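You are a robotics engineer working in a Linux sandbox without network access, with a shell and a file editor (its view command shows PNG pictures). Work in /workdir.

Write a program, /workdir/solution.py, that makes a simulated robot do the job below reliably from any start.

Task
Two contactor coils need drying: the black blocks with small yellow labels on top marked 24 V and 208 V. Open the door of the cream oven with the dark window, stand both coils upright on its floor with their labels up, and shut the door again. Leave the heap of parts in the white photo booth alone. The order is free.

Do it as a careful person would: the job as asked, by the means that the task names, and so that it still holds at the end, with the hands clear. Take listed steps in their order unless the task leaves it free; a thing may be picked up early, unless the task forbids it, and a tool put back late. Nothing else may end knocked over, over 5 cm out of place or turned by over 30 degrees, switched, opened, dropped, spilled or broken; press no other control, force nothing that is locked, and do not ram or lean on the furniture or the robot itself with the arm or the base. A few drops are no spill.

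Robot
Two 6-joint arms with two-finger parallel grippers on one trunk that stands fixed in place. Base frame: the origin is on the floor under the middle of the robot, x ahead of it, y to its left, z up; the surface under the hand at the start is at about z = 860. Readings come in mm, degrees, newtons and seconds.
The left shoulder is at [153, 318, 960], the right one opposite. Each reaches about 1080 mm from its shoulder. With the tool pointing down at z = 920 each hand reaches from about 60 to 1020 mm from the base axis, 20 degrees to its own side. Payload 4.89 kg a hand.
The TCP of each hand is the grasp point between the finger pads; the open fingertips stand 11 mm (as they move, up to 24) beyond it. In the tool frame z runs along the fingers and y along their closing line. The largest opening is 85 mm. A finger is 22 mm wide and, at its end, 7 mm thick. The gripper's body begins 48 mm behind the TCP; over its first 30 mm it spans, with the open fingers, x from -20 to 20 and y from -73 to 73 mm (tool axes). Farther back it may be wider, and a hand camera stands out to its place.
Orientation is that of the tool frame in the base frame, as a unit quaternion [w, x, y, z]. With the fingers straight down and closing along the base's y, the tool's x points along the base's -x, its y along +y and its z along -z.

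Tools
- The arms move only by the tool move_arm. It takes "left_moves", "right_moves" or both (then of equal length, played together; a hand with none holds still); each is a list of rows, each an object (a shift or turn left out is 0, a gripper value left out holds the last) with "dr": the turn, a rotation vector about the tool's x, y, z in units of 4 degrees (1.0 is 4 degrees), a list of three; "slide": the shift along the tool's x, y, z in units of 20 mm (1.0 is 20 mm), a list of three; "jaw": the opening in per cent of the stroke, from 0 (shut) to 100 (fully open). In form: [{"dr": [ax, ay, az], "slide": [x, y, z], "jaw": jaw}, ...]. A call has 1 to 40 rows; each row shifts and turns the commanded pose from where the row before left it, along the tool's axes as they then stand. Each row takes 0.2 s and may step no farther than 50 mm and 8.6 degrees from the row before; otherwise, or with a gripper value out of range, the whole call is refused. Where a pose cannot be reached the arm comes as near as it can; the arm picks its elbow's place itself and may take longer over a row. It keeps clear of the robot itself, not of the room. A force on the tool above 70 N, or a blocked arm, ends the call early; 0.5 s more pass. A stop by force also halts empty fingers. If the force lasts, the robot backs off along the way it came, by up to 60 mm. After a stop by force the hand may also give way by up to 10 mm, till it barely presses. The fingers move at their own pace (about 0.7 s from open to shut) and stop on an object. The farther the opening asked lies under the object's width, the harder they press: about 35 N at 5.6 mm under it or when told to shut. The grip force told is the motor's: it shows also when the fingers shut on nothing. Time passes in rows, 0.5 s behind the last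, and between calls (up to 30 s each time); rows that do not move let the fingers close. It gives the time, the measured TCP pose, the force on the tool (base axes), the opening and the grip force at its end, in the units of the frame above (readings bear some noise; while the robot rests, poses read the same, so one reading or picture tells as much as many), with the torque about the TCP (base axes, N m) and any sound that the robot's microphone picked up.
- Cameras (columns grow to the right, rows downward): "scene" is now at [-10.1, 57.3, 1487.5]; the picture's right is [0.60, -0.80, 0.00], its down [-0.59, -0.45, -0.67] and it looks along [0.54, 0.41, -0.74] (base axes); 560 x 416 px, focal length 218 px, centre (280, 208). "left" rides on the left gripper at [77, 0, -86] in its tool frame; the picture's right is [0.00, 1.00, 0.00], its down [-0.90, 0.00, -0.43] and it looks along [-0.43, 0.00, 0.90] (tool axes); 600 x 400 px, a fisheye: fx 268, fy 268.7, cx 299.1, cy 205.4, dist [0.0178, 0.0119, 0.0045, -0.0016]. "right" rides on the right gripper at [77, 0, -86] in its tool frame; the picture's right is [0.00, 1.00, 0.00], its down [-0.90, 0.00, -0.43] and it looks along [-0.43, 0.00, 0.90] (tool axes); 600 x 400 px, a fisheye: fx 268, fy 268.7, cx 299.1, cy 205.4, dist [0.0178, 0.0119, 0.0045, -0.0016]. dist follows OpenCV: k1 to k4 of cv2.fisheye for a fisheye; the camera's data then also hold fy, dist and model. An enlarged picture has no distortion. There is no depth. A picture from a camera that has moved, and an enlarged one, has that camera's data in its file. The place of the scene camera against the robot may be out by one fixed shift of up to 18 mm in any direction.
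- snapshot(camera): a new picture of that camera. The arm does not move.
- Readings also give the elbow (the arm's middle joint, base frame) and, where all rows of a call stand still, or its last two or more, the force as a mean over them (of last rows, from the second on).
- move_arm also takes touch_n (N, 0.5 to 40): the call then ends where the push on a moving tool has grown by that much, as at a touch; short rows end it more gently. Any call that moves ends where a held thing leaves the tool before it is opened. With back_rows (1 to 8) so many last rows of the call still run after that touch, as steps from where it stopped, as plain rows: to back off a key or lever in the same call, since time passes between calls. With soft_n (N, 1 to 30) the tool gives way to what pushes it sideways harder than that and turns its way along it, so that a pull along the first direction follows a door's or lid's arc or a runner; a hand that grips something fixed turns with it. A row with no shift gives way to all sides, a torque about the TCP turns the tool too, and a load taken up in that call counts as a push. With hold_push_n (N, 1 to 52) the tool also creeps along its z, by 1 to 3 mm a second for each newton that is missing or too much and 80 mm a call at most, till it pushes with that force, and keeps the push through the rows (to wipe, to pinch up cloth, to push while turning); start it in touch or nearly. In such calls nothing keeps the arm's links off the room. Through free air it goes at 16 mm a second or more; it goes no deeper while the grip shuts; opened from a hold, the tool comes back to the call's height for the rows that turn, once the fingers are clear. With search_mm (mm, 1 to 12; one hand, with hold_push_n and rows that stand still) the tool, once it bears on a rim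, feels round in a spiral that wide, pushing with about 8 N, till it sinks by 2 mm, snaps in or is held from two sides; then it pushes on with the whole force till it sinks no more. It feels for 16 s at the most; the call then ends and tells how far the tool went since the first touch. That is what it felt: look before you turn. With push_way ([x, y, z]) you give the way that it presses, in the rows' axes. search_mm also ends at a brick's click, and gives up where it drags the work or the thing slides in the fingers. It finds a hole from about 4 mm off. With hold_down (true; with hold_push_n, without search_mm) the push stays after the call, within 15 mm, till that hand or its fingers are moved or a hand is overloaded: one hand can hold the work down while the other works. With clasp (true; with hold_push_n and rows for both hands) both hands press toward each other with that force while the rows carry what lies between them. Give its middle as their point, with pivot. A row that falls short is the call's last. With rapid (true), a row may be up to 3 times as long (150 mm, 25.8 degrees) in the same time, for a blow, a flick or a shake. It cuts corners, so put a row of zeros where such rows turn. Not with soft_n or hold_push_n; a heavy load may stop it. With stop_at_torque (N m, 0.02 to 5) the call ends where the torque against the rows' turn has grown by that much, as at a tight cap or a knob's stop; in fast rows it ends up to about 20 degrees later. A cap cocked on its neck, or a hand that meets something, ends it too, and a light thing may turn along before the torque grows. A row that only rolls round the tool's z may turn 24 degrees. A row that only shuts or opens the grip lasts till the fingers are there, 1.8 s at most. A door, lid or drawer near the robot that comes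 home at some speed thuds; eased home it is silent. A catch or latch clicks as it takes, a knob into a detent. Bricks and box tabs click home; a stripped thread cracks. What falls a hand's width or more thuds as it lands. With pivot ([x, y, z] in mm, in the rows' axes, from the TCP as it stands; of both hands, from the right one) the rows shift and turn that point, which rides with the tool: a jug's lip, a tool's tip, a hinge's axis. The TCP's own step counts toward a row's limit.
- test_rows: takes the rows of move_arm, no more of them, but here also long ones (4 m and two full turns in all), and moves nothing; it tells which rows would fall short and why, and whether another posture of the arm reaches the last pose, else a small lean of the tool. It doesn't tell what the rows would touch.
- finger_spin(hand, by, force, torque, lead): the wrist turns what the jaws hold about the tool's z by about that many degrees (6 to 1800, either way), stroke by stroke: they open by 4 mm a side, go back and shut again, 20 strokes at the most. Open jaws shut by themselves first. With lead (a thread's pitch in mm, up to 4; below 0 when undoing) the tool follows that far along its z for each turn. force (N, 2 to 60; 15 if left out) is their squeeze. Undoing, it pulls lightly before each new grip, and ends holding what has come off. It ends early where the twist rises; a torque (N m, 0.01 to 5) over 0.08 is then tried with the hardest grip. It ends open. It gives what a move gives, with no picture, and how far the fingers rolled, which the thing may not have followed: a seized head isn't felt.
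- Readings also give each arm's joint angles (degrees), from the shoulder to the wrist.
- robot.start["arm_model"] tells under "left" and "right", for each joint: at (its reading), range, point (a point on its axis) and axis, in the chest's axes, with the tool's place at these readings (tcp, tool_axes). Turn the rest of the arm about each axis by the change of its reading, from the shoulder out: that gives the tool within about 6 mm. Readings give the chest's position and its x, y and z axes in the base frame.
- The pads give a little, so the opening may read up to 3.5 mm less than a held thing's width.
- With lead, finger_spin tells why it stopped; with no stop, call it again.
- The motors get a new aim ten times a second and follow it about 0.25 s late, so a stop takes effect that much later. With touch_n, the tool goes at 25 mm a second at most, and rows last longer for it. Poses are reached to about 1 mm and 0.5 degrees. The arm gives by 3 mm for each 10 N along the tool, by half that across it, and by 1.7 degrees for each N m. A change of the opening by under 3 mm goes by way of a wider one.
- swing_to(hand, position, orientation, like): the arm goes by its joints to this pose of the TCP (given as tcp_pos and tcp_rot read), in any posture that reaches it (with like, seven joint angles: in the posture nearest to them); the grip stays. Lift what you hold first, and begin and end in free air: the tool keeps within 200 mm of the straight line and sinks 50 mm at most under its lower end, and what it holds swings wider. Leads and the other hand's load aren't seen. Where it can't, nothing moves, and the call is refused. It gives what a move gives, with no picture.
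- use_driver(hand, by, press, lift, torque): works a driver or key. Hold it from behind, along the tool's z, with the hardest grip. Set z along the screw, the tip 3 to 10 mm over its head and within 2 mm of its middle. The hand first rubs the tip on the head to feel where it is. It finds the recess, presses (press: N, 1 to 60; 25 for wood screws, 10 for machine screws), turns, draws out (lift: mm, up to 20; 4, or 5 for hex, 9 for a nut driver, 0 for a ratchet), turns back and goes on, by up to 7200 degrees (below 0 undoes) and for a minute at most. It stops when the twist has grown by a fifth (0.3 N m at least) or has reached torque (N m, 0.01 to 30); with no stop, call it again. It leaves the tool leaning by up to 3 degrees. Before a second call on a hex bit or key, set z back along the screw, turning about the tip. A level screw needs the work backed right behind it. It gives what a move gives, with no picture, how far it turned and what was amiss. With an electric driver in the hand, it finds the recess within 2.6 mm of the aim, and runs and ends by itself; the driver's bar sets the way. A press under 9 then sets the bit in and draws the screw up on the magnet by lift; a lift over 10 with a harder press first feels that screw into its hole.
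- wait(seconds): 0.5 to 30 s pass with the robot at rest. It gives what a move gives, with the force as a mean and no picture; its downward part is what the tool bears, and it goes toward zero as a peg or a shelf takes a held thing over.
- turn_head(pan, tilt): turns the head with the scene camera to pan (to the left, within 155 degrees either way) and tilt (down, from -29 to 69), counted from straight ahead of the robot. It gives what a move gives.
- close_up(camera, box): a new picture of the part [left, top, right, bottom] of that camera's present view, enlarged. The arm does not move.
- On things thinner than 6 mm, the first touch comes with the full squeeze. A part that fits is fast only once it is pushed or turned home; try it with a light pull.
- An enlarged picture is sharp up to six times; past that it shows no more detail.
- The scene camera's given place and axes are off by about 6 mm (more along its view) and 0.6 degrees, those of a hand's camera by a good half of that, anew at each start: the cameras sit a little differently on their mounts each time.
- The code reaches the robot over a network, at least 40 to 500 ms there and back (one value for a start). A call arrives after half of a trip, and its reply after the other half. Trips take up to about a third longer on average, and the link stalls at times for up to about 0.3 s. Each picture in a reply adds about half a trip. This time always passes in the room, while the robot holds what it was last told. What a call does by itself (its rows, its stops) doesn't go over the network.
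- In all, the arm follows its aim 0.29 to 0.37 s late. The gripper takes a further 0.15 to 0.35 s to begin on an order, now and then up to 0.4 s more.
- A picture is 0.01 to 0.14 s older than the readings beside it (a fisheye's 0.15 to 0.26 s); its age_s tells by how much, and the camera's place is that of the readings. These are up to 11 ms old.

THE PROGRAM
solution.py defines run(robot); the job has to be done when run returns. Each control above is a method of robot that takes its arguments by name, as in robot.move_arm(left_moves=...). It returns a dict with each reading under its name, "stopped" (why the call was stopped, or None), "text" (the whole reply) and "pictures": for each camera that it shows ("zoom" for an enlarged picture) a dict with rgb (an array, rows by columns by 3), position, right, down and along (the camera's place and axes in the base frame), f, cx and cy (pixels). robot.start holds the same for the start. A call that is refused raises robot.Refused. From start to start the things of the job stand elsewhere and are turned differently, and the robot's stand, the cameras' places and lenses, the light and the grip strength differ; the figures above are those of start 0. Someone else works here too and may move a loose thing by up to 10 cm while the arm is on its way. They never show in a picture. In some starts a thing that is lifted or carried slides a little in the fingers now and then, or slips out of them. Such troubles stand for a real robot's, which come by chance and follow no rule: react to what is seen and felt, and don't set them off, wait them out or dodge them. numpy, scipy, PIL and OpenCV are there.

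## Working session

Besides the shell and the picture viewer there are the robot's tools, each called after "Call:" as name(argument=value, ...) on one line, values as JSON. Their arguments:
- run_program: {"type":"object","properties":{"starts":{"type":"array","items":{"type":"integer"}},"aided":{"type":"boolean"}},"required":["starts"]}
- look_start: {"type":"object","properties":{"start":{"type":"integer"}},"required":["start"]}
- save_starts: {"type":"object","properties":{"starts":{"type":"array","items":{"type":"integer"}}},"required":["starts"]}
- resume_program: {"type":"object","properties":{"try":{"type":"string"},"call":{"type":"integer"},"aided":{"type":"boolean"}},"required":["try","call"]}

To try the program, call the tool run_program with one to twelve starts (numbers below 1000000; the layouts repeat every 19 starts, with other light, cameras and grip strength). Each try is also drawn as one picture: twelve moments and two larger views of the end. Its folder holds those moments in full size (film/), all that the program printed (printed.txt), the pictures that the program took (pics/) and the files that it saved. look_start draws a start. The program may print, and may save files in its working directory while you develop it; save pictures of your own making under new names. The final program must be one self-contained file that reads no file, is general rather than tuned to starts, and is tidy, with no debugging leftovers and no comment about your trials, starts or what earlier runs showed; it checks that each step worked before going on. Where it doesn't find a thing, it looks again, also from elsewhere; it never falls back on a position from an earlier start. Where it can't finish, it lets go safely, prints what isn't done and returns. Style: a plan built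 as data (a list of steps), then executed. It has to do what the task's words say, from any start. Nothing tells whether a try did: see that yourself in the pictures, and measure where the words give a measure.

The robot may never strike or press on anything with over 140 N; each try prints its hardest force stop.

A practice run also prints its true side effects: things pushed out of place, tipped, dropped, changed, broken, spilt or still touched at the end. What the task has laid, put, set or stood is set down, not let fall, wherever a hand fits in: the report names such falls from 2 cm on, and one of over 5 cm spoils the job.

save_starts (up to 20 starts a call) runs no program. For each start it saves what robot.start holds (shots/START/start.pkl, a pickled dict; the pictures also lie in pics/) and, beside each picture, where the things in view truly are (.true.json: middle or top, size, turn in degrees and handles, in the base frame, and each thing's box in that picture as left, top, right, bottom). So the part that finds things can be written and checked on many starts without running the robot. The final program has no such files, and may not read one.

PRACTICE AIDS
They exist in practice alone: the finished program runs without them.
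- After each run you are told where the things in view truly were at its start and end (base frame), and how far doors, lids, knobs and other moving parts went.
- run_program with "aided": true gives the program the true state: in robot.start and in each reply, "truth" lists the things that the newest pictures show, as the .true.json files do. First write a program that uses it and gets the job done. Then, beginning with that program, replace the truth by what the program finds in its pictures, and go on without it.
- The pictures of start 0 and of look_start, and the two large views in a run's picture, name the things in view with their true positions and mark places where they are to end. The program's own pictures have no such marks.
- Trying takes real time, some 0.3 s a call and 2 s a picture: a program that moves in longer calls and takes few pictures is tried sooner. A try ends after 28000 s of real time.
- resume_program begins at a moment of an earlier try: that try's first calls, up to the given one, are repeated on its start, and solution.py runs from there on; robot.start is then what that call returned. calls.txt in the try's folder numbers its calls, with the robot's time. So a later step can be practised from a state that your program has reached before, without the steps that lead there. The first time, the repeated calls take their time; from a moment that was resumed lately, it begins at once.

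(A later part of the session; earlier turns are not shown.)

View /workdir/pics/a.png

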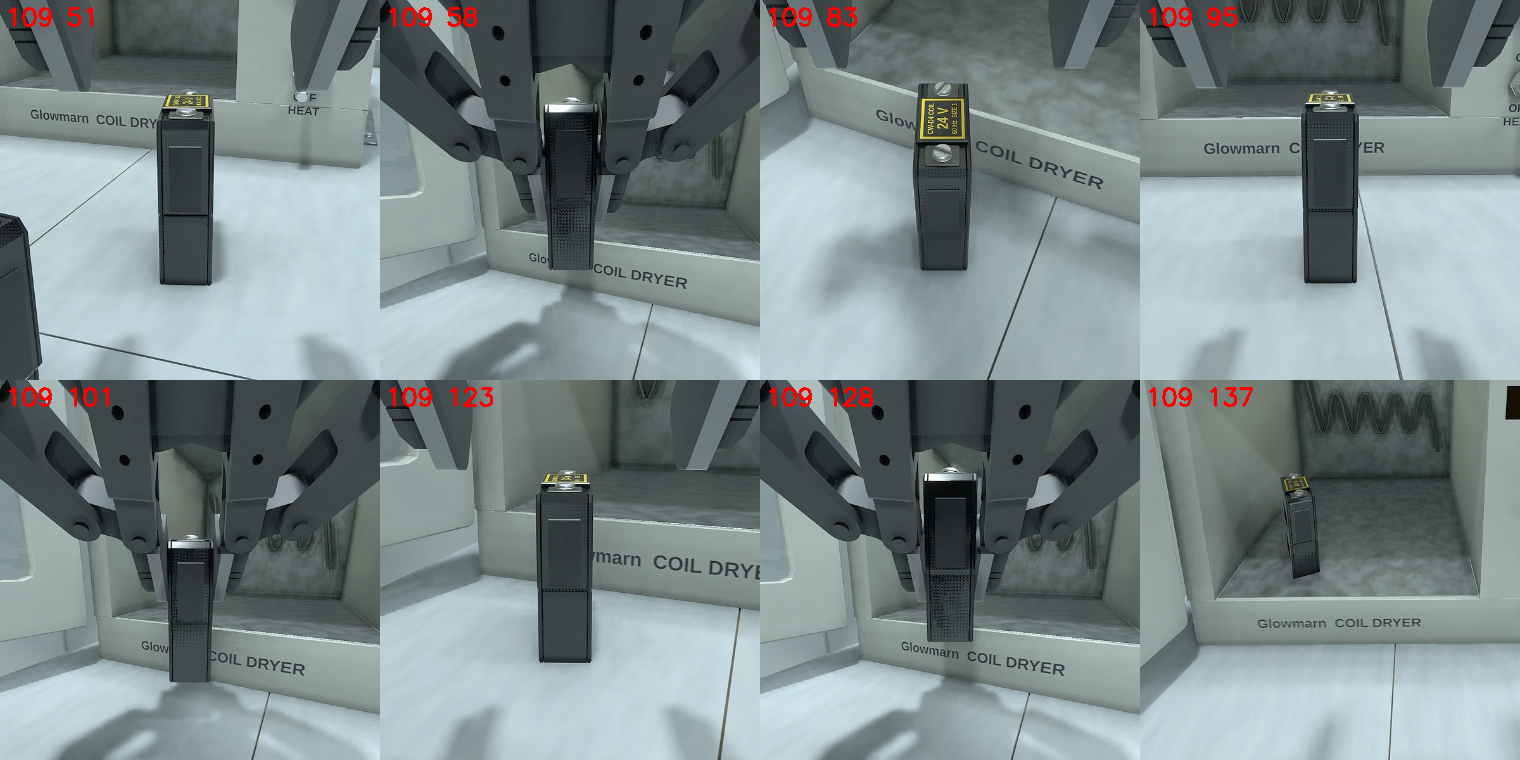

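Call:
run_program(starts=[112,113,114,115,116,117,118,219,320,421,522,623], aided=false)

```text
start 112: the program ran to its end; ended at 293 s after 103 calls; force stops 0; side effects: none; picture: runs/021_start112/film.png
truly, at the start (base frame, mm): dryer door middle [829.0, -252.0, 988.0], turned to 0.0 degrees (shut 0.0, open 110.0); contactor coil middle [415.0, -356.0, 896.0], turned 174.0 degrees; coil dryer chamber top [940.0, -257.0, 900.0], turned -90.0 degrees; contactor coil middle [555.0, -172.0, 896.0], turned -51.0 degrees; lid middle [570.0, -520.0, 949.0], turned -90.0 degrees; screw jar middle [570.0, -520.0, 906.0], turned -90.0 degrees; test card middle [410.0, -525.0, 860.0], turned 0.0 degrees; rubber stamp middle [700.0, -388.0, 899.0], turned -80.0 degrees; dryer heat dial middle [831.0, -400.0, 986.0], turned to -50.0 degrees (shut -50.0, open 50.0); kitchen scale middle [500.0, -700.0, 869.0], turned -90.0 degrees
truly, at the end (base frame, mm): dryer door middle [829.0, -252.0, 988.0], turned to -0.0 degrees (shut 0.0, open 110.0); contactor coil middle [888.0, -277.0, 936.0], turned 5.0 degrees; coil dryer chamber top [940.0, -257.0, 900.0], turned -90.0 degrees; contactor coil middle [891.0, -209.0, 936.0], turned -160.0 degrees; lid middle [570.0, -520.0, 949.0], turned -90.0 degrees; test card middle [410.0, -525.0, 860.0], turned 0.0 degrees; screw jar middle [570.0, -520.0, 906.0], turned -90.0 degrees
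truly, parts that move: dryer door turns from 0 (shut) to 110 (open) degrees: 0 at the start, 0 to 107.1 on the way, -0 at the end; dryer heat dial turns from -50 (shut) to 50 (open) degrees: -50 at the start, -50 to -50 on the way, -50 at the end; dryer heat switch turns from -25 (shut) to 25 (open) degrees: -25 at the start, -25 to -25 on the way, -25 at the end; printer power switch turns from -25 (shut) to 25 (open) degrees: -25 at the start, -25 to -25 on the way, -25 at the end; kitchen scale tare button slides from 0 (shut) to 2 (open) mm: -0 at the start, -0 to -0 on the way, -0 at the end; print key slides from 0 (shut) to 4 (open) mm: -0 at the start, -0 to -0 on the way, -0 at the end; printer lid turns from 0 (shut) to 105 (open) degrees: -0 at the start, -0 to -0 on the way, -0 at the end
Done: both coils stand in the oven and its door is shut.

start 113: the program ran to its end; ended at 244 s after 92 calls; force stops 0; side effects: none; picture: runs/021_start113/film.png
truly, at the start (base frame, mm): dryer door middle [980.0, 297.0, 988.0], turned to 0.0 degrees (shut 0.0, open 110.0); contactor coil middle [753.0, 220.0, 896.0], turned 60.0 degrees; coil dryer chamber top [1090.0, 293.0, 900.0], turned -90.0 degrees; contactor coil middle [603.0, 242.0, 896.0], turned 124.0 degrees; test card middle [560.0, 25.0, 860.0], turned 0.0 degrees; kitchen scale tare button middle [564.0, -205.0, 879.0], slid to -0.0 (shut 0.0, open 2.0); lid middle [720.0, 30.0, 949.0], turned -90.0 degrees; kitchen scale middle [650.0, -150.0, 869.0], turned -90.0 degrees
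truly, at the end (base frame, mm): dryer door middle [980.0, 297.0, 988.0], turned to -0.0 degrees (shut 0.0, open 110.0); contactor coil middle [1039.0, 341.0, 936.0], turned 30.0 degrees; coil dryer chamber top [1090.0, 293.0, 900.0], turned -90.0 degrees; contactor coil middle [1039.0, 273.0, 936.0], turned -170.0 degrees; kitchen scale tare button middle [564.0, -205.0, 879.0], slid to -0.0 (shut 0.0, open 2.0)
truly, parts that move: dryer door turns from 0 (shut) to 110 (open) degrees: 0 at the start, 0 to 108 on the way, -0 at the end; kitchen scale tare button slides from 0 (shut) to 2 (open) mm: -0 at the start, -0 to -0 on the way, -0 at the end; dryer heat dial turns from -50 (shut) to 50 (open) degrees: -50 at the start, -50 to -50 on the way, -50 at the end; dryer heat switch turns from -25 (shut) to 25 (open) degrees: -25 at the start, -25 to -25 on the way, -25 at the end; printer power switch turns from -25 (shut) to 25 (open) degrees: -25 at the start, -25 to -25 on the way, -25 at the end; print key slides from 0 (shut) to 4 (open) mm: -0 at the start, -0 to -0 on the way, -0 at the end; printer lid turns from 0 (shut) to 105 (open) degrees: -0 at the start, -0 to -0 on the way, -0 at the end
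Done: both coils stand in the oven and its door is shut.

start 114: the program ran to its end; ended at 309 s after 116 calls; force stops 0; side effects: none; picture: runs/021_start114/film.png
truly, at the start (base frame, mm): dryer door middle [730.0, 247.0, 988.0], turned to 0.0 degrees (shut 0.0, open 110.0); contactor coil middle [282.0, 274.0, 896.0], turned 99.0 degrees; coil dryer chamber top [840.0, 243.0, 900.0], turned -90.0 degrees; contactor coil middle [398.0, 184.0, 896.0], turned 75.0 degrees; lid middle [470.0, -20.0, 949.0], turned -90.0 degrees; screw jar middle [470.0, -20.0, 906.0], turned -90.0 degrees; test card middle [310.0, -25.0, 860.0], turned 0.0 degrees; rubber stamp middle [554.0, -40.0, 899.0], turned -80.0 degrees; kitchen scale middle [400.0, -200.0, 869.0], turned -90.0 degrees; dryer heat dial middle [731.0, 100.0, 986.0], turned to -50.0 degrees (shut -50.0, open 50.0); ink pad middle [639.0, -30.0, 866.0], turned -90.0 degrees; kitchen scale tare button middle [314.0, -255.0, 879.0], slid to -0.0 (shut 0.0, open 2.0); dryer heat switch middle [726.0, 100.0, 915.0], turned to -25.0 degrees (shut -25.0, open 25.0); printer power switch middle [707.0, -176.0, 945.0], turned to -25.0 degrees (shut -25.0, open 25.0)
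truly, at the end (base frame, mm): dryer door middle [730.0, 247.0, 988.0], turned to 0.0 degrees (shut 0.0, open 110.0); contactor coil middle [786.0, 224.0, 936.0], turned 10.0 degrees; coil dryer chamber top [840.0, 243.0, 900.0], turned -90.0 degrees; contactor coil middle [783.0, 293.0, 936.0], turned 35.0 degrees; kitchen scale tare button middle [314.0, -255.0, 879.0], slid to -0.0 (shut 0.0, open 2.0); kitchen scale middle [400.0, -200.0, 869.0], turned -90.0 degrees; label roll middle [600.0, -300.0, 886.0], turned -90.0 degrees; lid middle [470.0, -20.0, 949.0], turned -90.0 degrees
truly, parts that move: dryer door turns from 0 (shut) to 110 (open) degrees: 0 at the start, 0 to 106.7 on the way, 0 at the end; dryer heat dial turns from -50 (shut) to 50 (open) degrees: -50 at the start, -50 to -50 on the way, -50 at the end; kitchen scale tare button slides from 0 (shut) to 2 (open) mm: -0 at the start, -0 to -0 on the way, -0 at the end; dryer heat switch turns from -25 (shut) to 25 (open) degrees: -25 at the start, -25 to -25 on the way, -25 at the end; printer power switch turns from -25 (shut) to 25 (open) degrees: -25 at the start, -25 to -25 on the way, -25 at the end; print key slides from 0 (shut) to 4 (open) mm: -0 at the start, -0 to -0 on the way, -0 at the end; printer lid turns from 0 (shut) to 105 (open) degrees: -0 at the start, -0 to -0 on the way, -0 at the end
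stand the second coil in the oven: the coil has slid too far in the fingers
Done: both coils stand in the oven and its door is shut.

start 115: the program ran to its end; ended at 256 s after 103 calls; force stops 0; side effects: none; picture: runs/021_start115/film.png
truly, at the start (base frame, mm): dryer door middle [730.0, 247.0, 988.0], turned to 0.0 degrees (shut 0.0, open 110.0); contactor coil middle [542.0, 78.0, 896.0], turned -137.0 degrees; coil dryer chamber top [840.0, 243.0, 900.0], turned -90.0 degrees; contactor coil middle [324.0, 208.0, 896.0], turned -130.0 degrees; lid middle [470.0, -20.0, 949.0], turned -90.0 degrees; screw jar middle [470.0, -20.0, 906.0], turned -90.0 degrees; rubber stamp middle [633.0, -40.0, 899.0], turned -80.0 degrees; test card middle [310.0, -25.0, 860.0], turned 0.0 degrees; kitchen scale middle [400.0, -200.0, 869.0], turned -90.0 degrees; dryer heat dial middle [731.0, 100.0, 986.0], turned to -50.0 degrees (shut -50.0, open 50.0); printer power switch middle [707.0, -176.0, 945.0], turned to -25.0 degrees (shut -25.0, open 25.0); dryer heat switch middle [726.0, 100.0, 915.0], turned to -25.0 degrees (shut -25.0, open 25.0); ink pad middle [718.0, -30.0, 866.0], turned -90.0 degrees; kitchen scale tare button middle [314.0, -255.0, 879.0], slid to -0.0 (shut 0.0, open 2.0); print key middle [712.0, -240.0, 935.0], slid to -0.0 (shut 0.0, open 4.0); label roll middle [600.0, -300.0, 886.0], turned -90.0 degrees
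truly, at the end (base frame, mm): dryer door middle [730.0, 247.0, 988.0], turned to -0.0 degrees (shut 0.0, open 110.0); contactor coil middle [787.0, 294.0, 936.0], turned -145.0 degrees; coil dryer chamber top [840.0, 243.0, 900.0], turned -90.0 degrees; contactor coil middle [787.0, 234.0, 936.0], turned 16.0 degrees; kitchen scale tare button middle [314.0, -255.0, 879.0], slid to -0.0 (shut 0.0, open 2.0); kitchen scale middle [400.0, -200.0, 869.0], turned -90.0 degrees; label roll middle [600.0, -300.0, 886.0], turned -90.0 degrees; lid middle [470.0, -20.0, 949.0], turned -90.0 degrees
truly, parts that move: dryer door turns from 0 (shut) to 110 (open) degrees: 0 at the start, 0 to 106 on the way, -0 at the end; dryer heat dial turns from -50 (shut) to 50 (open) degrees: -50 at the start, -50 to -50 on the way, -50 at the end; printer power switch turns from -25 (shut) to 25 (open) degrees: -25 at the start, -25 to -25 on the way, -25 at the end; dryer heat switch turns from -25 (shut) to 25 (open) degrees: -25 at the start, -25 to -25 on the way, -25 at the end; kitchen scale tare button slides from 0 (shut) to 2 (open) mm: -0 at the start, -0 to -0 on the way, -0 at the end; print key slides from 0 (shut) to 4 (open) mm: -0 at the start, -0 to -0 on the way, -0 at the end; printer lid turns from 0 (shut) to 105 (open) degrees: -0 at the start, -0 to -0 on the way, -0 at the end
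Done: both coils stand in the oven and its door is shut.

start 116: the program ran to its end; ended at 281 s after 93 calls; force stops 0; side effects: none; picture: runs/021_start116/film.png
truly, at the start (base frame, mm): dryer door middle [879.0, 298.0, 988.0], turned to 0.0 degrees (shut 0.0, open 110.0); contactor coil middle [510.0, 346.0, 896.0], turned -40.0 degrees; coil dryer chamber top [990.0, 293.0, 900.0], turned -90.0 degrees; contactor coil middle [613.0, 112.0, 896.0], turned -119.0 degrees; lid middle [620.0, 30.0, 949.0], turned -90.0 degrees; test card middle [460.0, 25.0, 860.0], turned 0.0 degrees; screw jar middle [620.0, 30.0, 906.0], turned -90.0 degrees; kitchen scale middle [550.0, -150.0, 869.0], turned -90.0 degrees; kitchen scale tare button middle [464.0, -205.0, 879.0], slid to -0.0 (shut 0.0, open 2.0); rubber stamp middle [693.0, 10.0, 899.0], turned -80.0 degrees; ink pad middle [778.0, 20.0, 866.0], turned -90.0 degrees; label roll middle [750.0, -250.0, 886.0], turned -90.0 degrees; printer power switch middle [857.0, -126.0, 945.0], turned to -25.0 degrees (shut -25.0, open 25.0)
truly, at the end (base frame, mm): dryer door middle [879.0, 298.0, 988.0], turned to -0.0 degrees (shut 0.0, open 110.0); contactor coil middle [938.0, 344.0, 936.0], turned -150.0 degrees; coil dryer chamber top [990.0, 293.0, 900.0], turned -90.0 degrees; contactor coil middle [939.0, 267.0, 936.0], turned 5.0 degrees; kitchen scale tare button middle [464.0, -205.0, 879.0], slid to -0.0 (shut 0.0, open 2.0); kitchen scale middle [550.0, -150.0, 869.0], turned -90.0 degrees
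truly, parts that move: dryer door turns from 0 (shut) to 110 (open) degrees: 0 at the start, 0 to 107.3 on the way, -0 at the end; kitchen scale tare button slides from 0 (shut) to 2 (open) mm: -0 at the start, -0 to -0 on the way, -0 at the end; printer power switch turns from -25 (shut) to 25 (open) degrees: -25 at the start, -25 to -25 on the way, -25 at the end; dryer heat dial turns from -50 (shut) to 50 (open) degrees: -50 at the start, -50 to -50 on the way, -50 at the end; dryer heat switch turns from -25 (shut) to 25 (open) degrees: -25 at the start, -25 to -25 on the way, -25 at the end; print key slides from 0 (shut) to 4 (open) mm: -0 at the start, -0 to -0 on the way, -0 at the end; printer lid turns from 0 (shut) to 105 (open) degrees: -0 at the start, -0 to -0 on the way, -0 at the end
Done: both coils stand in the oven and its door is shut.

start 117: the program ran to its end; ended at 294 s after 103 calls; force stops 0; side effects: none; picture: runs/021_start117/film.png
truly, at the start (base frame, mm): dryer door middle [780.0, 297.0, 988.0], turned to 0.0 degrees (shut 0.0, open 110.0); contactor coil middle [602.0, -63.0, 896.0], turned 98.0 degrees; coil dryer chamber top [890.0, 293.0, 900.0], turned -90.0 degrees; contactor coil middle [468.0, 316.0, 896.0], turned -29.0 degrees; lid middle [520.0, 30.0, 949.0], turned -90.0 degrees; screw jar middle [520.0, 30.0, 906.0], turned -90.0 degrees; test card middle [360.0, 25.0, 860.0], turned 0.0 degrees; kitchen scale middle [450.0, -150.0, 869.0], turned -90.0 degrees; kitchen scale tare button middle [364.0, -205.0, 879.0], slid to -0.0 (shut 0.0, open 2.0); rubber stamp middle [682.0, 10.0, 899.0], turned -80.0 degrees; dryer heat dial middle [781.0, 150.0, 986.0], turned to -50.0 degrees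 (shut -50.0, open 50.0)
truly, at the end (base frame, mm): dryer door middle [780.0, 297.0, 988.0], turned to 0.0 degrees (shut 0.0, open 110.0); contactor coil middle [838.0, 274.0, 936.0], turned 10.0 degrees; coil dryer chamber top [890.0, 293.0, 900.0], turned -90.0 degrees; contactor coil middle [837.0, 342.0, 936.0], turned -150.0 degrees; kitchen scale tare button middle [364.0, -205.0, 879.0], slid to -0.0 (shut 0.0, open 2.0); kitchen scale middle [450.0, -150.0, 869.0], turned -90.0 degrees; lid middle [520.0, 30.0, 949.0], turned -90.0 degrees
truly, parts that move: dryer door turns from 0 (shut) to 110 (open) degrees: 0 at the start, 0 to 106.5 on the way, 0 at the end; kitchen scale tare button slides from 0 (shut) to 2 (open) mm: -0 at the start, -0 to -0 on the way, -0 at the end; dryer heat dial turns from -50 (shut) to 50 (open) degrees: -50 at the start, -50 to -50 on the way, -50 at the end; dryer heat switch turns from -25 (shut) to 25 (open) degrees: -25 at the start, -25 to -25 on the way, -25 at the end; printer power switch turns from -25 (shut) to 25 (open) degrees: -25 at the start, -25 to -25 on the way, -25 at the end; print key slides from 0 (shut) to 4 (open) mm: -0 at the start, -0 to -0 on the way, -0 at the end; printer lid turns from 0 (shut) to 105 (open) degrees: -0 at the start, -0 to -0 on the way, -0 at the end
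Done: both coils stand in the oven and its door is shut.

start 118: the program ran to its end; ended at 347 s after 125 calls; force stops 0; side effects: none; picture: runs/021_start118/film.png
truly, at the start (base frame, mm): dryer door middle [730.0, 247.0, 988.0], turned to 0.0 degrees (shut 0.0, open 110.0); contactor coil middle [316.0, 163.0, 896.0], turned -19.0 degrees; coil dryer chamber top [840.0, 243.0, 900.0], turned -90.0 degrees; contactor coil middle [253.0, 226.0, 896.0], turned -91.0 degrees; lid middle [470.0, -20.0, 949.0], turned -90.0 degrees; screw jar middle [470.0, -20.0, 906.0], turned -90.0 degrees; rubber stamp middle [600.0, -75.0, 899.0], turned -80.0 degrees; dryer heat dial middle [731.0, 100.0, 986.0], turned to -50.0 degrees (shut -50.0, open 50.0); test card middle [310.0, -25.0, 860.0], turned 0.0 degrees; dryer heat switch middle [726.0, 100.0, 915.0], turned to -25.0 degrees (shut -25.0, open 25.0); ink pad middle [685.0, -65.0, 866.0], turned -90.0 degrees; kitchen scale middle [400.0, -200.0, 869.0], turned -90.0 degrees; printer power switch middle [707.0, -176.0, 945.0], turned to -25.0 degrees (shut -25.0, open 25.0); print key middle [712.0, -240.0, 935.0], slid to -0.0 (shut 0.0, open 4.0); kitchen scale tare button middle [314.0, -255.0, 879.0], slid to -0.0 (shut 0.0, open 2.0); label roll middle [600.0, -300.0, 886.0], turned -90.0 degrees
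truly, at the end (base frame, mm): dryer door middle [730.0, 247.0, 988.0], turned to 0.0 degrees (shut 0.0, open 110.0); contactor coil middle [787.0, 292.0, 936.0], turned -145.0 degrees; coil dryer chamber top [840.0, 243.0, 900.0], turned -90.0 degrees; contactor coil middle [787.0, 224.0, 936.0], turned -169.0 degrees; kitchen scale tare button middle [314.0, -255.0, 879.0], slid to -0.0 (shut 0.0, open 2.0); kitchen scale middle [400.0, -200.0, 869.0], turned -90.0 degrees; label roll middle [600.0, -300.0, 886.0], turned -90.0 degrees; lid middle [470.0, -20.0, 949.0], turned -90.0 degrees
truly, parts that move: dryer door turns from 0 (shut) to 110 (open) degrees: 0 at the start, 0 to 106.1 on the way, 0 at the end; dryer heat dial turns from -50 (shut) to 50 (open) degrees: -50 at the start, -50 to -50 on the way, -50 at the end; dryer heat switch turns from -25 (shut) to 25 (open) degrees: -25 at the start, -25 to -25 on the way, -25 at the end; printer power switch turns from -25 (shut) to 25 (open) degrees: -25 at the start, -25 to -25 on the way, -25 at the end; print key slides from 0 (shut) to 4 (open) mm: -0 at the start, -0 to -0 on the way, -0 at the end; kitchen scale tare button slides from 0 (shut) to 2 (open) mm: -0 at the start, -0 to -0 on the way, -0 at the end; printer lid turns from 0 (shut) to 105 (open) degrees: -0 at the start, -0 to -0 on the way, -0 at the end
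stand the second coil in the oven: the coil has slid too far in the fingers
Done: both coils stand in the oven and its door is shut.

start 219: the program ran to its end; ended at 359 s after 135 calls; force stops 0; side effects: none; picture: runs/021_start219/film.png
truly, at the start (base frame, mm): dryer door middle [829.0, -253.0, 988.0], turned to 0.0 degrees (shut 0.0, open 110.0); contactor coil middle [461.0, -252.0, 896.0], turned 29.0 degrees; coil dryer chamber top [940.0, -257.0, 900.0], turned -90.0 degrees; contactor coil middle [465.0, -446.0, 896.0], turned -28.0 degrees; lid middle [570.0, -520.0, 949.0], turned -90.0 degrees; screw jar middle [570.0, -520.0, 906.0], turned -90.0 degrees; test card middle [410.0, -525.0, 860.0], turned 0.0 degrees; kitchen scale middle [500.0, -700.0, 869.0], turned -90.0 degrees; rubber stamp middle [700.0, -586.0, 899.0], turned -80.0 degrees; kitchen scale tare button middle [414.0, -755.0, 879.0], slid to -0.0 (shut 0.0, open 2.0); dryer heat dial middle [831.0, -400.0, 986.0], turned to -50.0 degrees (shut -50.0, open 50.0); printer power switch middle [807.0, -676.0, 945.0], turned to -25.0 degrees (shut -25.0, open 25.0); ink pad middle [785.0, -576.0, 866.0], turned -90.0 degrees; dryer heat switch middle [825.0, -400.0, 915.0], turned to -25.0 degrees (shut -25.0, open 25.0); label roll middle [700.0, -800.0, 886.0], turned -90.0 degrees
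truly, at the end (base frame, mm): dryer door middle [829.0, -253.0, 988.0], turned to 0.0 degrees (shut 0.0, open 110.0); contactor coil middle [887.0, -275.0, 936.0], turned 5.0 degrees; coil dryer chamber top [940.0, -257.0, 900.0], turned -90.0 degrees; contactor coil middle [890.0, -206.0, 936.0], turned -161.0 degrees; lid middle [570.0, -520.0, 949.0], turned -90.0 degrees; test card middle [410.0, -525.0, 860.0], turned 0.0 degrees; screw jar middle [570.0, -520.0, 906.0], turned -90.0 degrees
truly, parts that move: dryer door turns from 0 (shut) to 110 (open) degrees: 0 at the start, 0 to 106.9 on the way, 0 at the end; kitchen scale tare button slides from 0 (shut) to 2 (open) mm: -0 at the start, -0 to -0 on the way, -0 at the end; dryer heat dial turns from -50 (shut) to 50 (open) degrees: -50 at the start, -50 to -50 on the way, -50 at the end; printer power switch turns from -25 (shut) to 25 (open) degrees: -25 at the start, -25 to -25 on the way, -25 at the end; dryer heat switch turns from -25 (shut) to 25 (open) degrees: -25 at the start, -25 to -25 on the way, -25 at the end; print key slides from 0 (shut) to 4 (open) mm: -0 at the start, -0 to -0 on the way, -0 at the end; printer lid turns from 0 (shut) to 105 (open) degrees: -0 at the start, -0 to -0 on the way, -0 at the end
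stand the first coil in the oven: the coil has slid too far in the fingers
Done: both coils stand in the oven and its door is shut.

start 320: the program ran to its end; ended at 235 s after 92 calls; force stops 0; side effects: none; picture: runs/021_start320/film.png
truly, at the start (base frame, mm): dryer door middle [780.0, 297.0, 988.0], turned to 0.0 degrees (shut 0.0, open 110.0); contactor coil middle [381.0, 167.0, 896.0], turned -99.0 degrees; coil dryer chamber top [890.0, 293.0, 900.0], turned -90.0 degrees; contactor coil middle [523.0, 219.0, 896.0], turned -129.0 degrees; lid middle [520.0, 30.0, 949.0], turned -90.0 degrees; screw jar middle [520.0, 30.0, 906.0], turned -90.0 degrees; test card middle [360.0, 25.0, 860.0], turned 0.0 degrees; kitchen scale middle [450.0, -150.0, 869.0], turned -90.0 degrees; kitchen scale tare button middle [364.0, -205.0, 879.0], slid to -0.0 (shut 0.0, open 2.0); rubber stamp middle [650.0, 95.0, 899.0], turned -80.0 degrees
truly, at the end (base frame, mm): dryer door middle [780.0, 297.0, 988.0], turned to 0.0 degrees (shut 0.0, open 110.0); contactor coil middle [839.0, 273.0, 936.0], turned 9.0 degrees; coil dryer chamber top [890.0, 293.0, 900.0], turned -90.0 degrees; contactor coil middle [841.0, 341.0, 936.0], turned -151.0 degrees; kitchen scale tare button middle [364.0, -205.0, 879.0], slid to -0.0 (shut 0.0, open 2.0); kitchen scale middle [450.0, -150.0, 869.0], turned -90.0 degrees; lid middle [520.0, 30.0, 949.0], turned -90.0 degrees
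truly, parts that move: dryer door turns from 0 (shut) to 110 (open) degrees: 0 at the start, 0 to 108.3 on the way, 0 at the end; kitchen scale tare button slides from 0 (shut) to 2 (open) mm: -0 at the start, -0 to -0 on the way, -0 at the end; dryer heat dial turns from -50 (shut) to 50 (open) degrees: -50 at the start, -50 to -50 on the way, -50 at the end; dryer heat switch turns from -25 (shut) to 25 (open) degrees: -25 at the start, -25 to -25 on the way, -25 at the end; printer power switch turns from -25 (shut) to 25 (open) degrees: -25 at the start, -25 to -25 on the way, -25 at the end; print key slides from 0 (shut) to 4 (open) mm: -0 at the start, -0 to -0 on the way, -0 at the end; printer lid turns from 0 (shut) to 105 (open) degrees: -0 at the start, -0 to -0 on the way, -0 at the end
Done: both coils stand in the oven and its door is shut.

start 421: the program ran to its end; ended at 270 s after 102 calls; force stops 0; side effects: none; picture: runs/021_start421/film.png
truly, at the start (base frame, mm): dryer door middle [780.0, 297.0, 988.0], turned to 0.0 degrees (shut 0.0, open 110.0); contactor coil middle [602.0, -63.0, 896.0], turned 98.0 degrees; coil dryer chamber top [890.0, 293.0, 900.0], turned -90.0 degrees; contactor coil middle [468.0, 316.0, 896.0], turned -29.0 degrees; lid middle [520.0, 30.0, 949.0], turned -90.0 degrees; screw jar middle [520.0, 30.0, 906.0], turned -90.0 degrees; kitchen scale middle [450.0, -150.0, 869.0], turned -90.0 degrees; test card middle [360.0, 25.0, 860.0], turned 0.0 degrees; kitchen scale tare button middle [364.0, -205.0, 879.0], slid to -0.0 (shut 0.0, open 2.0); rubber stamp middle [682.0, 10.0, 899.0], turned -80.0 degrees; printer power switch middle [757.0, -126.0, 945.0], turned to -25.0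 degrees (shut -25.0, open 25.0); label roll middle [650.0, -250.0, 886.0], turned -90.0 degrees; print key middle [762.0, -190.0, 935.0], slid to -0.0 (shut 0.0, open 4.0); dryer heat dial middle [781.0, 150.0, 986.0], turned to -50.0 degrees (shut -50.0, open 50.0); ink pad middle [767.0, 20.0, 866.0], turned -90.0 degrees
truly, at the end (base frame, mm): dryer door middle [780.0, 297.0, 988.0], turned to 0.0 degrees (shut 0.0, open 110.0); contactor coil middle [840.0, 274.0, 936.0], turned 10.0 degrees; coil dryer chamber top [890.0, 293.0, 900.0], turned -90.0 degrees; contactor coil middle [843.0, 344.0, 936.0], turned -145.0 degrees; kitchen scale tare button middle [364.0, -205.0, 879.0], slid to -0.0 (shut 0.0, open 2.0); kitchen scale middle [450.0, -150.0, 869.0], turned -90.0 degrees; lid middle [520.0, 30.0, 949.0], turned -90.0 degrees
truly, parts that move: dryer door turns from 0 (shut) to 110 (open) degrees: 0 at the start, 0 to 106.4 on the way, 0 at the end; kitchen scale tare button slides from 0 (shut) to 2 (open) mm: -0 at the start, -0 to -0 on the way, -0 at the end; printer power switch turns from -25 (shut) to 25 (open) degrees: -25 at the start, -25 to -25 on the way, -25 at the end; print key slides from 0 (shut) to 4 (open) mm: -0 at the start, -0 to -0 on the way, -0 at the end; dryer heat dial turns from -50 (shut) to 50 (open) degrees: -50 at the start, -50 to -50 on the way, -50 at the end; dryer heat switch turns from -25 (shut) to 25 (open) degrees: -25 at the start, -25 to -25 on the way, -25 at the end; printer lid turns from 0 (shut) to 105 (open) degrees: -0 at the start, -0 to -0 on the way, -0 at the end
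Done: both coils stand in the oven and its door is shut.

start 522: the program ran to its end; ended at 367 s after 142 calls; force stops 0; side effects: none; picture: runs/021_start522/film.png
truly, at the start (base frame, mm): dryer door middle [730.0, 247.0, 988.0], turned to 0.0 degrees (shut 0.0, open 110.0); contactor coil middle [256.0, 264.0, 896.0], turned -12.0 degrees; coil dryer chamber top [840.0, 243.0, 900.0], turned -90.0 degrees; contactor coil middle [459.0, 201.0, 896.0], turned -48.0 degrees; lid middle [470.0, -20.0, 949.0], turned -90.0 degrees; screw jar middle [470.0, -20.0, 906.0], turned -90.0 degrees; rubber stamp middle [600.0, 34.0, 899.0], turned -80.0 degrees; dryer heat dial middle [731.0, 100.0, 986.0], turned to -50.0 degrees (shut -50.0, open 50.0); test card middle [310.0, -25.0, 860.0], turned 0.0 degrees; kitchen scale middle [400.0, -200.0, 869.0], turned -90.0 degrees; ink pad middle [685.0, 44.0, 866.0], turned -90.0 degrees; dryer heat switch middle [726.0, 100.0, 915.0], turned to -25.0 degrees (shut -25.0, open 25.0); printer power switch middle [707.0, -176.0, 945.0], turned to -25.0 degrees (shut -25.0, open 25.0); print key middle [712.0, -240.0, 935.0], slid to -0.0 (shut 0.0, open 4.0); kitchen scale tare button middle [314.0, -255.0, 879.0], slid to -0.0 (shut 0.0, open 2.0); label roll middle [600.0, -300.0, 886.0], turned -90.0 degrees
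truly, at the end (base frame, mm): dryer door middle [730.0, 247.0, 988.0], turned to 0.0 degrees (shut 0.0, open 110.0); contactor coil middle [788.0, 226.0, 936.0], turned -170.0 degrees; coil dryer chamber top [840.0, 243.0, 900.0], turned -90.0 degrees; contactor coil middle [787.0, 292.0, 936.0], turned 35.0 degrees; kitchen scale tare button middle [314.0, -255.0, 879.0], slid to -0.0 (shut 0.0, open 2.0); kitchen scale middle [400.0, -200.0, 869.0], turned -90.0 degrees; label roll middle [600.0, -300.0, 886.0], turned -90.0 degrees; lid middle [470.0, -20.0, 949.0], turned -90.0 degrees
truly, parts that move: dryer door turns from 0 (shut) to 110 (open) degrees: 0 at the start, 0 to 106.7 on the way, 0 at the end; dryer heat dial turns from -50 (shut) to 50 (open) degrees: -50 at the start, -50 to -50 on the way, -50 at the end; dryer heat switch turns from -25 (shut) to 25 (open) degrees: -25 at the start, -25 to -25 on the way, -25 at the end; printer power switch turns from -25 (shut) to 25 (open) degrees: -25 at the start, -25 to -25 on the way, -25 at the end; print key slides from 0 (shut) to 4 (open) mm: -0 at the start, -0 to -0 on the way, -0 at the end; kitchen scale tare button slides from 0 (shut) to 2 (open) mm: -0 at the start, -0 to -0 on the way, -0 at the end; printer lid turns from 0 (shut) to 105 (open) degrees: -0 at the start, -0 to -0 on the way, -0 at the end
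Done: both coils stand in the oven and its door is shut.

start 623: the program ran to its end; ended at 357 s after 117 calls; force stops 0; side effects: none; picture: runs/021_start623/film.png
truly, at the start (base frame, mm): dryer door middle [829.0, -252.0, 988.0], turned to 0.0 degrees (shut 0.0, open 110.0); contactor coil middle [477.0, -384.0, 896.0], turned -140.0 degrees; coil dryer chamber top [940.0, -257.0, 900.0], turned -90.0 degrees; contactor coil middle [503.0, -164.0, 896.0], turned 65.0 degrees; lid middle [570.0, -520.0, 949.0], turned -90.0 degrees; screw jar middle [570.0, -520.0, 906.0], turned -90.0 degrees; rubber stamp middle [700.0, -482.0, 899.0], turned -80.0 degrees; dryer heat dial middle [831.0, -400.0, 986.0], turned to -50.0 degrees (shut -50.0, open 50.0); test card middle [410.0, -525.0, 860.0], turned 0.0 degrees; dryer heat switch middle [826.0, -400.0, 915.0], turned to -25.0 degrees (shut -25.0, open 25.0); ink pad middle [785.0, -472.0, 866.0], turned -90.0 degrees; kitchen scale middle [500.0, -700.0, 869.0], turned -90.0 degrees
truly, at the end (base frame, mm): dryer door middle [829.0, -252.0, 988.0], turned to -0.0 degrees (shut 0.0, open 110.0); contactor coil middle [886.0, -277.0, 936.0], turned 5.0 degrees; coil dryer chamber top [940.0, -257.0, 900.0], turned -90.0 degrees; contactor coil middle [889.0, -208.0, 936.0], turned 20.0 degrees; lid middle [570.0, -520.0, 949.0], turned -90.0 degrees; test card middle [410.0, -525.0, 860.0], turned 0.0 degrees; screw jar middle [570.0, -520.0, 906.0], turned -90.0 degrees
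truly, parts that move: dryer door turns from 0 (shut) to 110 (open) degrees: 0 at the start, 0 to 107.1 on the way, -0 at the end; dryer heat dial turns from -50 (shut) to 50 (open) degrees: -50 at the start, -50 to -50 on the way, -50 at the end; dryer heat switch turns from -25 (shut) to 25 (open) degrees: -25 at the start, -25 to -25 on the way, -25 at the end; printer power switch turns from -25 (shut) to 25 (open) degrees: -25 at the start, -25 to -25 on the way, -25 at the end; kitchen scale tare button slides from 0 (shut) to 2 (open) mm: -0 at the start, -0 to -0 on the way, -0 at the end; print key slides from 0 (shut) to 4 (open) mm: -0 at the start, -0 to -0 on the way, -0 at the end; printer lid turns from 0 (shut) to 105 (open) degrees: -0 at the start, -0 to -0 on the way, -0 at the end
stand the first coil in the oven: the coil has slid too far in the fingers
Done: both coils stand in the oven and its door is shut.
```

```bash
cd /workdir && cat > fin.py <<'EOF'
import sys, glob, cv2, numpy as np
from PIL import Image
def sheet(k, out, S):
    ims=[]
    for d in sorted(glob.glob('runs/02[01]_start*')):
        f=sorted(glob.glob(d+'/pics/*_zoom.png'))[k]
        im=np.array(Image.open(f).convert('RGB'))
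        im=(255*(im/255.)**.7).astype(np.uint8)[::-1,::-1]
        s=S/max(im.shape[:2]); im=cv2.resize(np.ascontiguousarray(im),None,fx=s,fy=s,interpolation=cv2.INTER_AREA)
        c=np.zeros((S,S,3),np.uint8); c[:im.shape[0],:im.shape[1]]=im[:S,:S]
        cv2.putText(c,d[-3:],(5,22),0,.7,(255,0,0),2); ims.append(c)
    Image.fromarray(np.vstack([np.hstack(ims[i:i+6]) for i in range(0,len(ims),6)])).save(out)
sheet(-3,'pics/fin_in.png',260); sheet(-1,'pics/fin_door.png',200)
EOF
python fin.py; cmp solution.py runs/021_start623/solution.py && cmp solution.py runs/020_start100/solution.py && echo same; grep -nE "open\(|pickle|truth|import os|\.json" solution.py
```

```text
same
```

View /workdir/pics/fin_in.png

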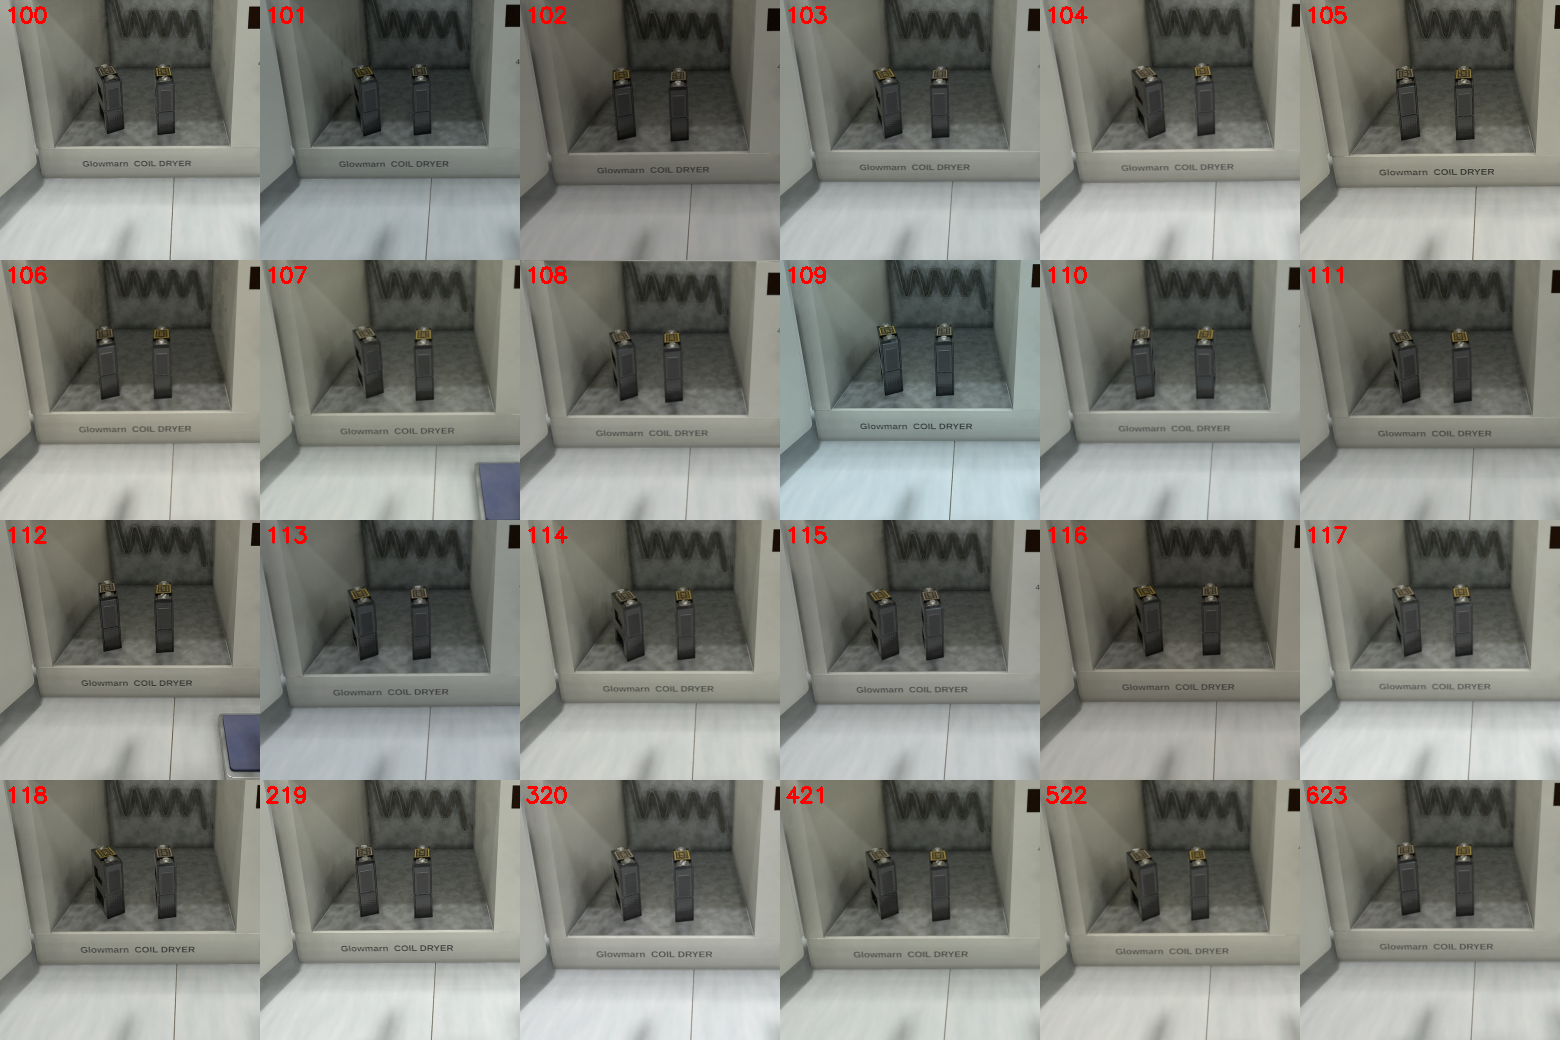

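View /workdir/pics/fin_door.png

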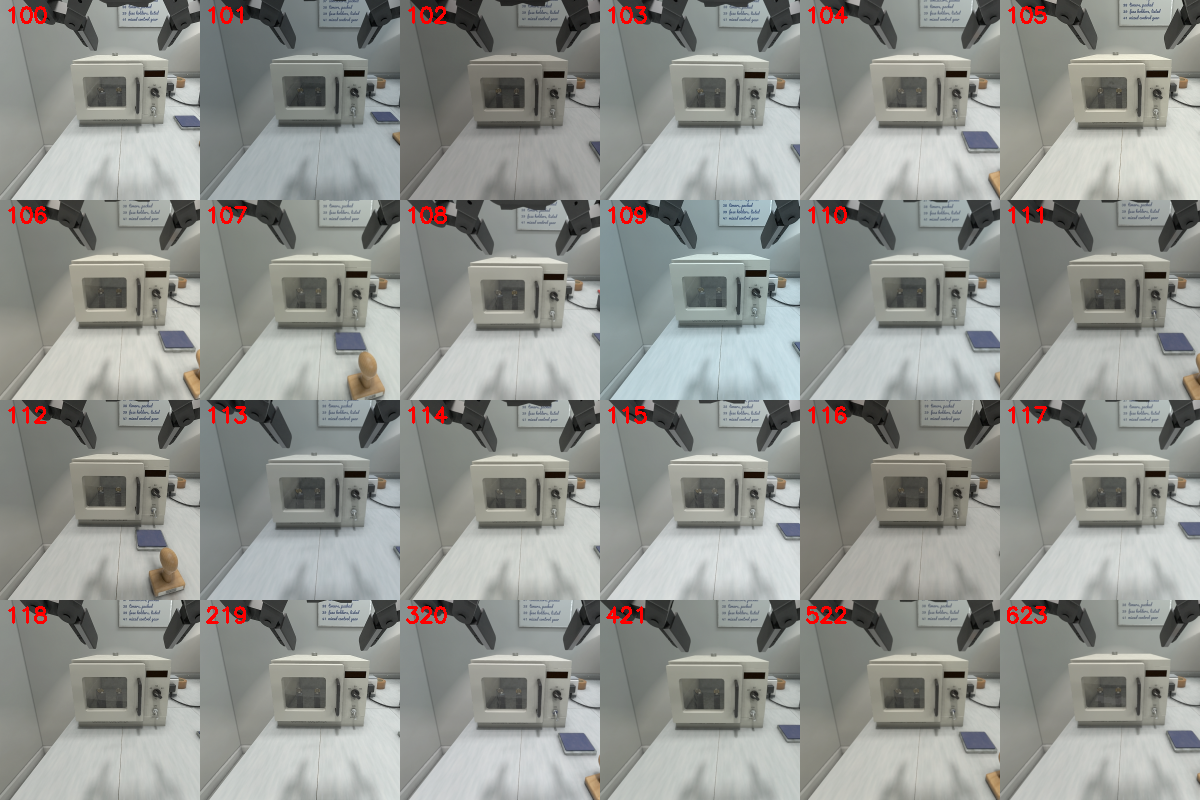

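```bash
cd /workdir && cat > held.py <<'EOF'
import glob, cv2, numpy as np
from PIL import Image
S=190; rows=[]
for d in ['020_start109','020_start110','021_start114','021_start118','021_start219','021_start623']:
    calls=[l.split() for l in open(f'runs/{d}/calls.txt') if l[0].isdigit()]
    zooms=sorted(glob.glob(f'runs/{d}/pics/*_zoom.png'))
    ims=[]
    for f in zooms[3:]:
        im=np.array(Image.open(f).convert('RGB'))[::-1,::-1]
        h,w=im.shape[:2]; g=im.mean(2)
        if np.median(g[:h//4,w//4:3*w//4])<0.5*np.median(g[-h//6:]) and np.median(g[:h//8,3*w//8:5*w//8])<0.5*np.median(g[-h//6:]) and np.median(g[h//8:h//3,w//8:w//3])<0.5*np.median(g[-h//6:]):
            c=cv2.resize((255*(im/255.)**.7).astype(np.uint8),(S,S),interpolation=cv2.INTER_AREA)
            cv2.putText(c,d[-3:]+' '+f.split('/')[-1][:3],(3,S-6),0,.55,(255,0,0),2); ims.append(c)
    ims=(ims+[np.zeros((S,S,3),np.uint8)]*7)[:7]; rows.append(np.hstack(ims))
Image.fromarray(np.vstack(rows)).save('pics/a.png')
EOF
python held.py; grep -c "slid too far" runs/02[01]_start*/printed.txt | grep -v ":0"
```

```text
runs/020_start109/printed.txt:1
runs/020_start110/printed.txt:3
runs/021_start114/printed.txt:1
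runs/021_start118/printed.txt:1
runs/021_start219/printed.txt:1
runs/021_start623/printed.txt:1
```

View /workdir/pics/a.png

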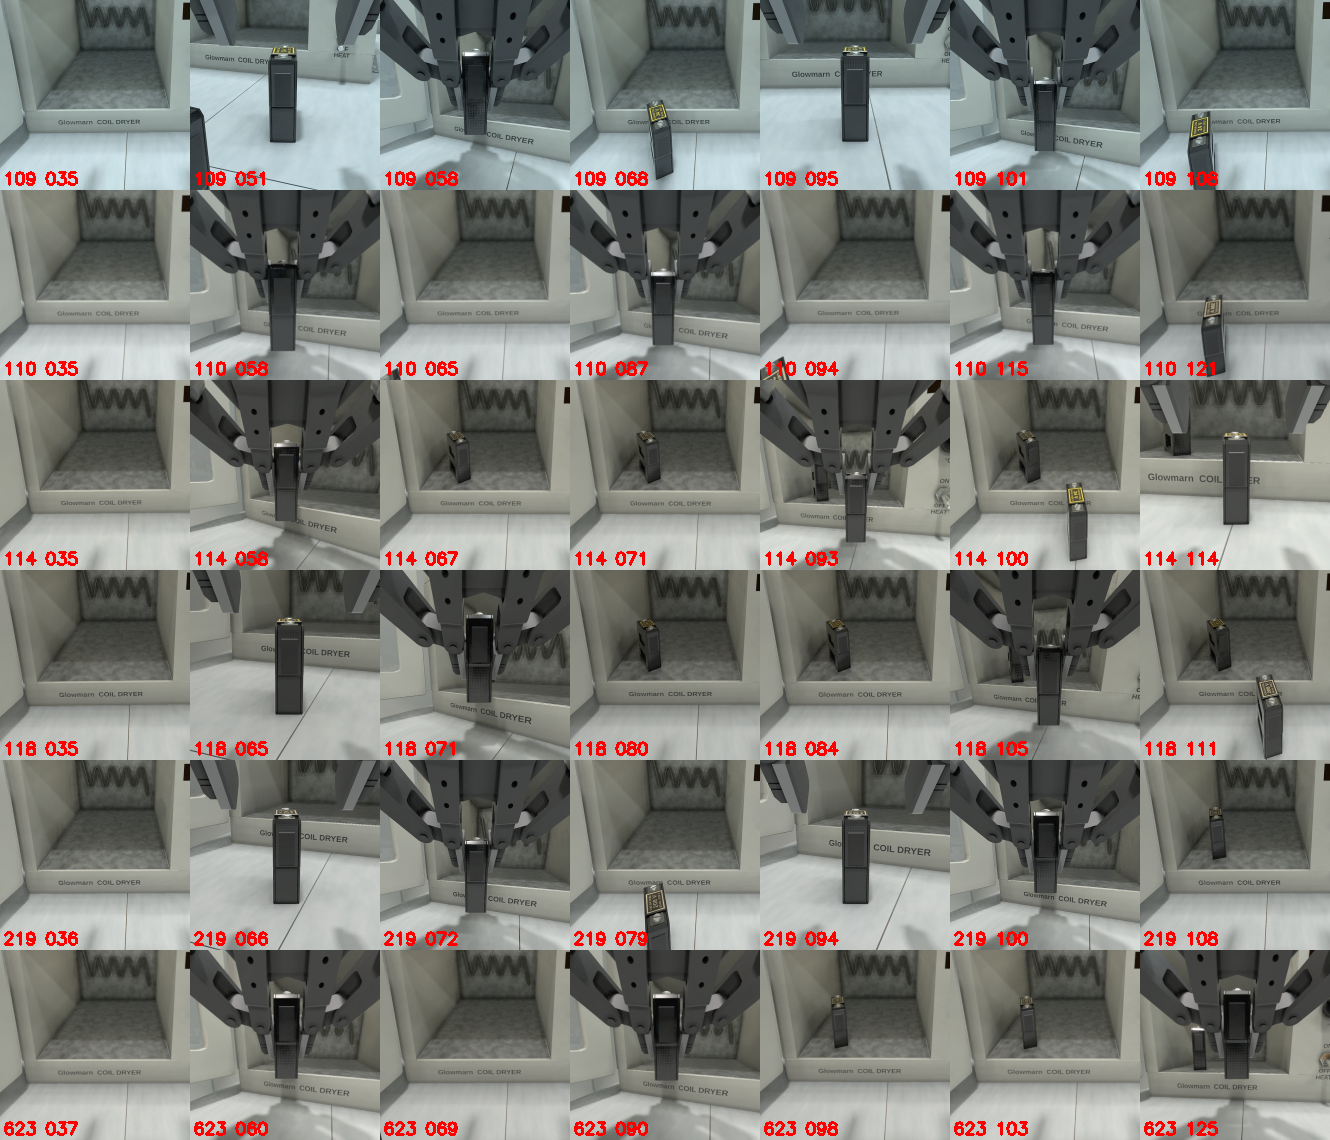

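Call:
save_starts(starts=[109,623])

```text
shots/109: start.pkl, pics/000_scene.true.json, pics/000_right.true.json, pics/000_left.true.json
shots/623: start.pkl, pics/000_scene.true.json, pics/000_right.true.json, pics/000_left.true.json
```

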